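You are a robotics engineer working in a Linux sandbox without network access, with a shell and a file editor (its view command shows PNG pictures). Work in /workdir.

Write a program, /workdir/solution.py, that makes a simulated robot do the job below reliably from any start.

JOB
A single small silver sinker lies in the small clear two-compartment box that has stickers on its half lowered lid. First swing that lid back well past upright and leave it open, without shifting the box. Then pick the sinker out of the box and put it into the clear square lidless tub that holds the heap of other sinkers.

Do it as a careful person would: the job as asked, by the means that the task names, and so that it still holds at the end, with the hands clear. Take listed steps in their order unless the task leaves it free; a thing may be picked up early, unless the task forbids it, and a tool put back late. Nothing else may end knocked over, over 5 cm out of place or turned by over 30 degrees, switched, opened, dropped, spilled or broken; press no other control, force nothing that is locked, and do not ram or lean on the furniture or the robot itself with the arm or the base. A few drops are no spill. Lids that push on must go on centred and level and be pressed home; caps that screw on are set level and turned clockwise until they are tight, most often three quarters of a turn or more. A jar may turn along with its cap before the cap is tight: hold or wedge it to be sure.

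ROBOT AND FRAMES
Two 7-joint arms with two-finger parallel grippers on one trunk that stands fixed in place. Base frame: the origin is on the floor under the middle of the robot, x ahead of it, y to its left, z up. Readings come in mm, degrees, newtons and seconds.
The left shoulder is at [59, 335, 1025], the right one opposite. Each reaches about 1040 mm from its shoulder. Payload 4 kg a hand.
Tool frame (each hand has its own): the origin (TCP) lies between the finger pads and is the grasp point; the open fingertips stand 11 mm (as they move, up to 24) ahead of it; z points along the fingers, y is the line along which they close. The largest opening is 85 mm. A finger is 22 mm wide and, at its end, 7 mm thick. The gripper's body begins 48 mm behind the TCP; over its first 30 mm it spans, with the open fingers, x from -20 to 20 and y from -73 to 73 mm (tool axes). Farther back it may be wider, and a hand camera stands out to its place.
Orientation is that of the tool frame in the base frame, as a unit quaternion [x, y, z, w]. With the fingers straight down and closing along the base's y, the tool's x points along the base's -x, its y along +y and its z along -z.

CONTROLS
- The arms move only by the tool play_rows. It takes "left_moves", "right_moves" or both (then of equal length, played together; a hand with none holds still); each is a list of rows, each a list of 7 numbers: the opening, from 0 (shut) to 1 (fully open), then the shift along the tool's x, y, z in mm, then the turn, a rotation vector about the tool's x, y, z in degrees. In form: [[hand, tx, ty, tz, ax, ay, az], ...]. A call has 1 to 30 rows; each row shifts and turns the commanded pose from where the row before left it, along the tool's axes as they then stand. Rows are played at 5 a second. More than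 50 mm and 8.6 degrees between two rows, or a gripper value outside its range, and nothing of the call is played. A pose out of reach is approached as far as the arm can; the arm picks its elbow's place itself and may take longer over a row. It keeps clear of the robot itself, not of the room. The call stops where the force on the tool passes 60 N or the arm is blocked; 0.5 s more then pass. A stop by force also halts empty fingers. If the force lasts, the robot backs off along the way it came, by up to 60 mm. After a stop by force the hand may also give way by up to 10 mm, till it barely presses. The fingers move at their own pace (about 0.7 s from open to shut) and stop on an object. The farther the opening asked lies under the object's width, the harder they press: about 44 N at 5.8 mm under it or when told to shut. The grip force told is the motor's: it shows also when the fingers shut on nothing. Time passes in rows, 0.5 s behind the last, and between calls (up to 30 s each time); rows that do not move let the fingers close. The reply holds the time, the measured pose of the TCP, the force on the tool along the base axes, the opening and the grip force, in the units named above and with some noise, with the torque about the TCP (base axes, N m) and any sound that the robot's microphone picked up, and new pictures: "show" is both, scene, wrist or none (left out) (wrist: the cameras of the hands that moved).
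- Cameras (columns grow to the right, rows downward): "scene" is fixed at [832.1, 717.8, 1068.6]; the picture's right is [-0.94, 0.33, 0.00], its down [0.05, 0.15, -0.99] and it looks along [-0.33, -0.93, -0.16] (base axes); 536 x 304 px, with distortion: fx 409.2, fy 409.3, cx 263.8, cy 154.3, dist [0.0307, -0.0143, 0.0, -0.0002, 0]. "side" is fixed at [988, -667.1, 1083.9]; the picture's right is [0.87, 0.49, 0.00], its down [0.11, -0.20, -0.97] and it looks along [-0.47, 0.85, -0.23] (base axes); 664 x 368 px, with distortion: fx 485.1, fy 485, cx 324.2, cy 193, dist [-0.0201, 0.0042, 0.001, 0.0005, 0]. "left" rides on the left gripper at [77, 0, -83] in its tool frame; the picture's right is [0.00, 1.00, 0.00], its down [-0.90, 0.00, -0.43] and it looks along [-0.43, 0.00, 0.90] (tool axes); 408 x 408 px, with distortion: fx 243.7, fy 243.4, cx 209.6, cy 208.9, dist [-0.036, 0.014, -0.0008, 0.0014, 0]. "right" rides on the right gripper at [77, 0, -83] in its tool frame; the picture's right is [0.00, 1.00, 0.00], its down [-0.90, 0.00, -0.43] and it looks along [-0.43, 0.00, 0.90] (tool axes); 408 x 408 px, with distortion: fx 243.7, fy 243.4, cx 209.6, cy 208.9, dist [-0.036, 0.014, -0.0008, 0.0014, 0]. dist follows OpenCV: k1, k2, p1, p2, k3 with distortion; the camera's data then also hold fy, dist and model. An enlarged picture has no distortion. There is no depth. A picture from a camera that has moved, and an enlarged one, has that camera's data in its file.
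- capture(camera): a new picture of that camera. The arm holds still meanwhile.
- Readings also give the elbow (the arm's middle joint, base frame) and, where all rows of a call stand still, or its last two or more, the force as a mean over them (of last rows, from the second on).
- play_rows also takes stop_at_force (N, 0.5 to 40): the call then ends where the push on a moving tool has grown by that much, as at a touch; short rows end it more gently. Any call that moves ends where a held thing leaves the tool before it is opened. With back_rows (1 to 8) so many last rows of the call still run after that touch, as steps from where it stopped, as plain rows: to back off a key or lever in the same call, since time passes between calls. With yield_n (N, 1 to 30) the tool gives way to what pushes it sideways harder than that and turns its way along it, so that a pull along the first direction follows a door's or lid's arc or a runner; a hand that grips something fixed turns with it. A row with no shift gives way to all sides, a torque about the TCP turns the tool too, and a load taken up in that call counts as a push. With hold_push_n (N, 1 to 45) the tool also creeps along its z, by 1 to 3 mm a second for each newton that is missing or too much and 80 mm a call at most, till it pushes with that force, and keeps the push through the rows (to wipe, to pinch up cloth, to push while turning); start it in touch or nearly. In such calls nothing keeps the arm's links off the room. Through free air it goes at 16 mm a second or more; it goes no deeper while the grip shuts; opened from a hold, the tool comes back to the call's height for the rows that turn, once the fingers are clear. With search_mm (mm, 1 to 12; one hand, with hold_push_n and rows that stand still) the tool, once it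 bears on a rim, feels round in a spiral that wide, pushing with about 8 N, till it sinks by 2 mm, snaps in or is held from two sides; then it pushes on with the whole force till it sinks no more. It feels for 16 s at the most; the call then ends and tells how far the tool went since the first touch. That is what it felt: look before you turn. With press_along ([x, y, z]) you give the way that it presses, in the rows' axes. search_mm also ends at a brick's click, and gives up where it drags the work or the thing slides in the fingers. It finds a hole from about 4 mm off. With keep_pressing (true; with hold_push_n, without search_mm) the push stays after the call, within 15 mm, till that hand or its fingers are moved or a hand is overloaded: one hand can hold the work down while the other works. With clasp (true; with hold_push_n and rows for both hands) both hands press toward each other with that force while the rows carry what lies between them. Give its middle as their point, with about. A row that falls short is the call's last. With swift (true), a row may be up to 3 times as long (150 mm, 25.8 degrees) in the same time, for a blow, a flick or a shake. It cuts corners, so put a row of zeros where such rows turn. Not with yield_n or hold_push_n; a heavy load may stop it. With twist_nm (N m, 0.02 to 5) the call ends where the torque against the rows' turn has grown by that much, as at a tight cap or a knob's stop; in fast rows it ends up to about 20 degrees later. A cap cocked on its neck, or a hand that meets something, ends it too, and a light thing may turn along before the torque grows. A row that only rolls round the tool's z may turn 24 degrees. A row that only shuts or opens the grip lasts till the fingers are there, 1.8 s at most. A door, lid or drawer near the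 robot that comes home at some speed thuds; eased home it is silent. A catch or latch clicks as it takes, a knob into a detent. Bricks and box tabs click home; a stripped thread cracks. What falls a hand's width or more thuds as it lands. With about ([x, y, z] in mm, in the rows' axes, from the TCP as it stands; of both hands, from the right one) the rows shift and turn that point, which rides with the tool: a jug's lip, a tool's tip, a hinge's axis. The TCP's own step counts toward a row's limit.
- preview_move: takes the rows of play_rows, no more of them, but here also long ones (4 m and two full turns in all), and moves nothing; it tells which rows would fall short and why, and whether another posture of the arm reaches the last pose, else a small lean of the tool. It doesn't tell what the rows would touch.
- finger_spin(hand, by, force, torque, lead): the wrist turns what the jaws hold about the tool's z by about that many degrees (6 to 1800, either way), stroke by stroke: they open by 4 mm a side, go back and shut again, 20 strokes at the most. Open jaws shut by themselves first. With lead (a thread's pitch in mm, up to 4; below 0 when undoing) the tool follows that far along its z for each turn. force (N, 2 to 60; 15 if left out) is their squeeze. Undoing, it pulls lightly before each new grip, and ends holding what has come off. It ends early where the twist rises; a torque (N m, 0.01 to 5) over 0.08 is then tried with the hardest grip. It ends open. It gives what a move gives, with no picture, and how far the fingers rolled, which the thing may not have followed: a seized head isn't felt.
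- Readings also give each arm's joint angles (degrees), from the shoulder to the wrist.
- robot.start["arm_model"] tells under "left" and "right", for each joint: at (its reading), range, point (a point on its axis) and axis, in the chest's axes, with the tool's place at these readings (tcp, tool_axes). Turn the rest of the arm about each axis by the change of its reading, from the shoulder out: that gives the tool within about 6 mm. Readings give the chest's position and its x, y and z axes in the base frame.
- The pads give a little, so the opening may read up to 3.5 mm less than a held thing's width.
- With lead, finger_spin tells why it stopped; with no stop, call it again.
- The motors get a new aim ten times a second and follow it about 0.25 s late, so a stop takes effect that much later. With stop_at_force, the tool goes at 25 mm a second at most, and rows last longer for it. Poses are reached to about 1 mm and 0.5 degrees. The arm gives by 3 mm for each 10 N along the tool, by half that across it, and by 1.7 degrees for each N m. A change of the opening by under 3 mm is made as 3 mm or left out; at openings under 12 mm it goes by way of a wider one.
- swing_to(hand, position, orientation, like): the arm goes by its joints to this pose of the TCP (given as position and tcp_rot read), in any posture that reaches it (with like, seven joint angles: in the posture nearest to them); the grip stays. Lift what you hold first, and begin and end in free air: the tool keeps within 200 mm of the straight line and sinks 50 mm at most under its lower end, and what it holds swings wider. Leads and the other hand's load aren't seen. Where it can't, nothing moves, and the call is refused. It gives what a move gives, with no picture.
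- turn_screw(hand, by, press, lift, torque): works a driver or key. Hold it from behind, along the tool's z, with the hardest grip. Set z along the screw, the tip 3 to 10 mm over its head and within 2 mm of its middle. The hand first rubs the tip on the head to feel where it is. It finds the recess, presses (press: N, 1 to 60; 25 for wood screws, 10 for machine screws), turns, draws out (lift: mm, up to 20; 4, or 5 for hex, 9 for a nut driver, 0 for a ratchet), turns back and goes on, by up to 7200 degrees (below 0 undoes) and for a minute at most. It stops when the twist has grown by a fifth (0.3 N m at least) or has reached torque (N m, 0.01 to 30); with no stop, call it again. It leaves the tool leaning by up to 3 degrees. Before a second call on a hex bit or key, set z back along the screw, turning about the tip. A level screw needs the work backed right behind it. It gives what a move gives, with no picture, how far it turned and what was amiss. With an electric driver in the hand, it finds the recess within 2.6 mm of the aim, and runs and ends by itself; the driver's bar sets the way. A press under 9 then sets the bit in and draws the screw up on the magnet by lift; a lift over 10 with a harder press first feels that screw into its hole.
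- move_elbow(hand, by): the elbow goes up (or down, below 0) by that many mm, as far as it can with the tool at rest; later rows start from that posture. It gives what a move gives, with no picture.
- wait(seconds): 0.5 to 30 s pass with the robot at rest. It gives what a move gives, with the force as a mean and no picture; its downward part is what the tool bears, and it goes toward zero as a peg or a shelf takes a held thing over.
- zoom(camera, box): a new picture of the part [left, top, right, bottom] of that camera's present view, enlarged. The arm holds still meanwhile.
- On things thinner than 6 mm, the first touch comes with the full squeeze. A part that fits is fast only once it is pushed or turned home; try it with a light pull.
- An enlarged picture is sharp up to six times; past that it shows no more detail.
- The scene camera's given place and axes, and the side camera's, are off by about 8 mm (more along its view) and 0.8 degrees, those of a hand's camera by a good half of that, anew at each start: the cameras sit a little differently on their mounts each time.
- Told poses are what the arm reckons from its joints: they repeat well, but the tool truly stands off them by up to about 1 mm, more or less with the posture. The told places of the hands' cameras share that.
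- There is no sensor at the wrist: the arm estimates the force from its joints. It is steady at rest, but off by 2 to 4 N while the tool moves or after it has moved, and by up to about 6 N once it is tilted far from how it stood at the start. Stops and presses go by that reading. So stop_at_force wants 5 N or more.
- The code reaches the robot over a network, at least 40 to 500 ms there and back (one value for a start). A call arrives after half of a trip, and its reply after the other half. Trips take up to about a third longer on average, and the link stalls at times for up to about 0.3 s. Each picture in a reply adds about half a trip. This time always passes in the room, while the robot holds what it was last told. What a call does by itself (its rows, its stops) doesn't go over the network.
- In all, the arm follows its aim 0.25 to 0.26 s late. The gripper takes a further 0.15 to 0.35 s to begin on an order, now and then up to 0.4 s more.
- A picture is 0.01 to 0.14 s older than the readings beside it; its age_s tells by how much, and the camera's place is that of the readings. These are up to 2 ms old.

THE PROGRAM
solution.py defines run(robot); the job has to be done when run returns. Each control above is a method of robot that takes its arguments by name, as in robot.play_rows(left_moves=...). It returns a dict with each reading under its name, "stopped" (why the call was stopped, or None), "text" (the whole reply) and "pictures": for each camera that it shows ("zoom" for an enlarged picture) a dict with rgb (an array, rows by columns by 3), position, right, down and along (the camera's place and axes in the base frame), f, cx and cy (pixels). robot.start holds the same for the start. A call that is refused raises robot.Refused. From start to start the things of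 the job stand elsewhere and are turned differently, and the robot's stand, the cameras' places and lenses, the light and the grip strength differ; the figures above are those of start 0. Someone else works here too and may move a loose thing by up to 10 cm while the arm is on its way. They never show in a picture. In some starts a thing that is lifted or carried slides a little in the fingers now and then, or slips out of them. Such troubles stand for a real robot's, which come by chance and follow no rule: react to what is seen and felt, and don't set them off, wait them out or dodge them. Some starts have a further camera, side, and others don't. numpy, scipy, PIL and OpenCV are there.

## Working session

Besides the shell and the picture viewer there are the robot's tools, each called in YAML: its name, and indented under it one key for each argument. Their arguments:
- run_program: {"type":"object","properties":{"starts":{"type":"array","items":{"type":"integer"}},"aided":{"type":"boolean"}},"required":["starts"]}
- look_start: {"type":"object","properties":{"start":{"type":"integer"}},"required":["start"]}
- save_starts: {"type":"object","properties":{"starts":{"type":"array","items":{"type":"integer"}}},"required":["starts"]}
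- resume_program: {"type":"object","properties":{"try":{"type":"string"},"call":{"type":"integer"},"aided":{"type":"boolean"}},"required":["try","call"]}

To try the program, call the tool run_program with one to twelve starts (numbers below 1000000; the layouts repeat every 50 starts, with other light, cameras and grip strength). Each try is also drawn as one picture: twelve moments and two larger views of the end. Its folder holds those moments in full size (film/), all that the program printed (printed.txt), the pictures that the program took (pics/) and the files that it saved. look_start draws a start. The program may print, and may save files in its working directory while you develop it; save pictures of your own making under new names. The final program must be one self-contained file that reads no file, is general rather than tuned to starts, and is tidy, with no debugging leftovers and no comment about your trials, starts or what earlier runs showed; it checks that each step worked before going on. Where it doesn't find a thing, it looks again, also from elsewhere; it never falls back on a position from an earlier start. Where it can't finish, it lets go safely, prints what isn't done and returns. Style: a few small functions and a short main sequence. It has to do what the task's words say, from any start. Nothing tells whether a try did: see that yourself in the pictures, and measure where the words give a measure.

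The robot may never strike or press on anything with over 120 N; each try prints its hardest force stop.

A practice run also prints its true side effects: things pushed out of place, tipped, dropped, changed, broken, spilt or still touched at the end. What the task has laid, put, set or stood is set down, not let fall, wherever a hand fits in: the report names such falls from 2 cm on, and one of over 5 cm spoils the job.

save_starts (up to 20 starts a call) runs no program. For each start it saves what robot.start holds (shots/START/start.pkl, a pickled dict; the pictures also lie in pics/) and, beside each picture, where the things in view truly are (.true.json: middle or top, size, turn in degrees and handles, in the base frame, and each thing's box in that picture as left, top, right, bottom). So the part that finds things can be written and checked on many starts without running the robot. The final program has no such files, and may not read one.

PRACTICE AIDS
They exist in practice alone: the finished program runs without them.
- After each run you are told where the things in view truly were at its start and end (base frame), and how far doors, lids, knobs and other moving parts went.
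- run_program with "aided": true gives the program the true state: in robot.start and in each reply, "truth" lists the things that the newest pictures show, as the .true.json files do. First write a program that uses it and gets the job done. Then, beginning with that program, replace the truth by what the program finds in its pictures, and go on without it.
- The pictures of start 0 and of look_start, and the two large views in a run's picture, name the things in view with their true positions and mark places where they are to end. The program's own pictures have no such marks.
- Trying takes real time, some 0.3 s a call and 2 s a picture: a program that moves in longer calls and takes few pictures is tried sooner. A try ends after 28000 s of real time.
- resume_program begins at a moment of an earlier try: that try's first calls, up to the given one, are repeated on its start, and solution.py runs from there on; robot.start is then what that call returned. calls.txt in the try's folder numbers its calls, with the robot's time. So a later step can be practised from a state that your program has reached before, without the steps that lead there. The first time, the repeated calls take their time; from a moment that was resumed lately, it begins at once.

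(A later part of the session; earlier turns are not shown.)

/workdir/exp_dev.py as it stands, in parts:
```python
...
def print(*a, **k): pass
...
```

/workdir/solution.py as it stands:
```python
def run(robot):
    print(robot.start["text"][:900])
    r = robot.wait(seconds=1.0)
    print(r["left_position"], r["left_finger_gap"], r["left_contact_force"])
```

resume_program:
  try: "039_start47"
  call: 58

```text
start 47: the program ran to its end; ended at 126 s after 1 calls; force stops 0; side effects: spare sinker is still touched; picture: runs/040_start47/film.png
truly, at the start (base frame, mm): labelled sorting box lid middle [817.0, 120.0, 826.0], turned to 44.9 degrees (shut 0.0, open 182.0); sinker tub middle [788.0, -132.0, 778.0], turned -35.0 degrees; sinker middle [745.0, -135.0, 767.0], turned -111.0 degrees; sinker middle [747.0, -153.0, 767.0], turned -110.0 degrees; sinker middle [754.0, -122.0, 767.0], turned 147.0 degrees; sinker middle [754.0, -104.0, 767.0], turned -158.0 degrees; sinker middle [756.0, -139.0, 767.0], turned 32.0 degrees; sinker middle [756.0, -161.0, 767.0], turned -161.0 degrees; sinker middle [757.0, -172.0, 767.0], turned -6.0 degrees; sinker middle [761.0, -150.0, 767.0], turned -6.0 degrees; sinker middle [765.0, -88.0, 767.0], turned -147.0 degrees; sinker middle [767.0, -103.0, 767.0], turned -74.0 degrees
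truly, at the end (base frame, mm): labelled sorting box lid middle [889.0, 120.0, 803.0], turned to 156.9 degrees (shut 0.0, open 182.0); sinker tub middle [788.0, -132.0, 778.0], turned -35.0 degrees; sinker middle [783.0, -135.0, 767.0], turned -125.0 degrees; sinker middle [796.0, -124.0, 767.0], turned -50.0 degrees; sinker middle [789.0, -145.0, 767.0], turned 56.0 degrees; sinker middle [783.0, -118.0, 767.0], turned -134.0 degrees; sinker middle [769.0, -138.0, 767.0], turned 86.0 degrees; sinker middle [770.0, -120.0, 767.0], turned -93.0 degrees; sinker middle [797.0, -114.0, 767.0], turned 162.0 degrees; sinker middle [786.0, -157.0, 767.0], turned -38.0 degrees; sinker middle [812.0, -138.0, 767.0], turned 131.0 degrees; sinker middle [800.0, -154.0, 767.0], turned 134.0 degrees; sinker middle [794.0, -104.0, 767.0], turned -23.0 degrees; sinker middle [815.0, -128.0, 767.0], turned 158.0 degrees; sinker middle [773.0, -159.0, 767.0], turned 139.0 degrees; sinker middle [816.0, -119.0, 767.0], turned 178.0 degrees
truly, parts that move: labelled sorting box lid turns from 0 (shut) to 182 (open) degrees: 44.9 at the start, 44.9 to 156.9 on the way, 156.9 at the end; pliers handle turns from 0 (shut) to 28 (open) degrees: 0 at the start, 0 to 0 on the way, 0 at the end
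time: 124.0
left_position: [786.9, -131.4, 817.2]
left_tcp_rot: [0.932, -0.275, 0.226, 0.069]
left_contact_force: [-1.3, -0.1, -0.2]
left_ft_torque: [0.26, -0.01, -0.19]
left_finger_gap: 7.6
left_grip_force: 16.8
left_joint angles: [24.5, 82.7, -71.0, 20.3, 74.9, 63.6, -12.0]
left_elbow: [442.8, 166.0, 1084.0]
right_position: [469.3, -335.7, 1046.5]
right_tcp_rot: [0.976, 0.003, 0.216, -0.001]
right_contact_force: [0.4, 0.2, -2.0]
right_ft_torque: [-0.08, -0.21, 0.03]
right_finger_gap: 0.0
right_grip_force: 30.3
right_joint angles: [-69.5, 38.5, -109.0, 112.3, 56.3, 67.9, -53.6]
right_elbow: [137.0, -576.1, 1357.9]
left joints allow a turn about the tool's z of: [180.0, -160.0]
chest position: [-0.0, 0.1, 1024.7]
chest axes: [[1.0, 0.0, 0.0], [0.0, 1.0, 0.0], [0.0, 0.0, 1.0]]
stopped in row 5 (left hand): the force on the tool changed by as much as was asked; the commanded pose now lies 
[786.9, -131.6, 817.0] 7.6 [-1.2, 0.0, -0.4]
```

```bash
cd /workdir && mv final_solution.py solution.py && cmp solution.py runs/038_start35/solution.py && cmp solution.py runs/039_start49/solution.py && python -c "import solution; print('final file in place:', callable(solution.run))" && tail -22 solution.py
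```

```text
final file in place: True
        hand.let_go()
    hand.rise(TABLE + 130)
    hand.park()


def run(robot):
    hands = Hand(robot, "left"), Hand(robot, "right")
    try:
        box, tub = survey(hands)
        picker, opener = sorted(hands, key=lambda hand: max(
            np.linalg.norm(thing.at() - hand.shoulder) for thing in (box, tub)))
        box = open_lid(picker, opener, box)
        move_sinker(picker, opener, box, tub)
        check_end(picker, box)
        print("Done: the lid is open and the sinker is in the tub.")
    except (Failed, robot.Refused) as why:
        print("Not done:", why)
    for hand in hands:
        try:
            withdraw(hand)
        except (Failed, robot.Refused) as why:
            print(f"The {hand.name} hand is not clear:", why)
```

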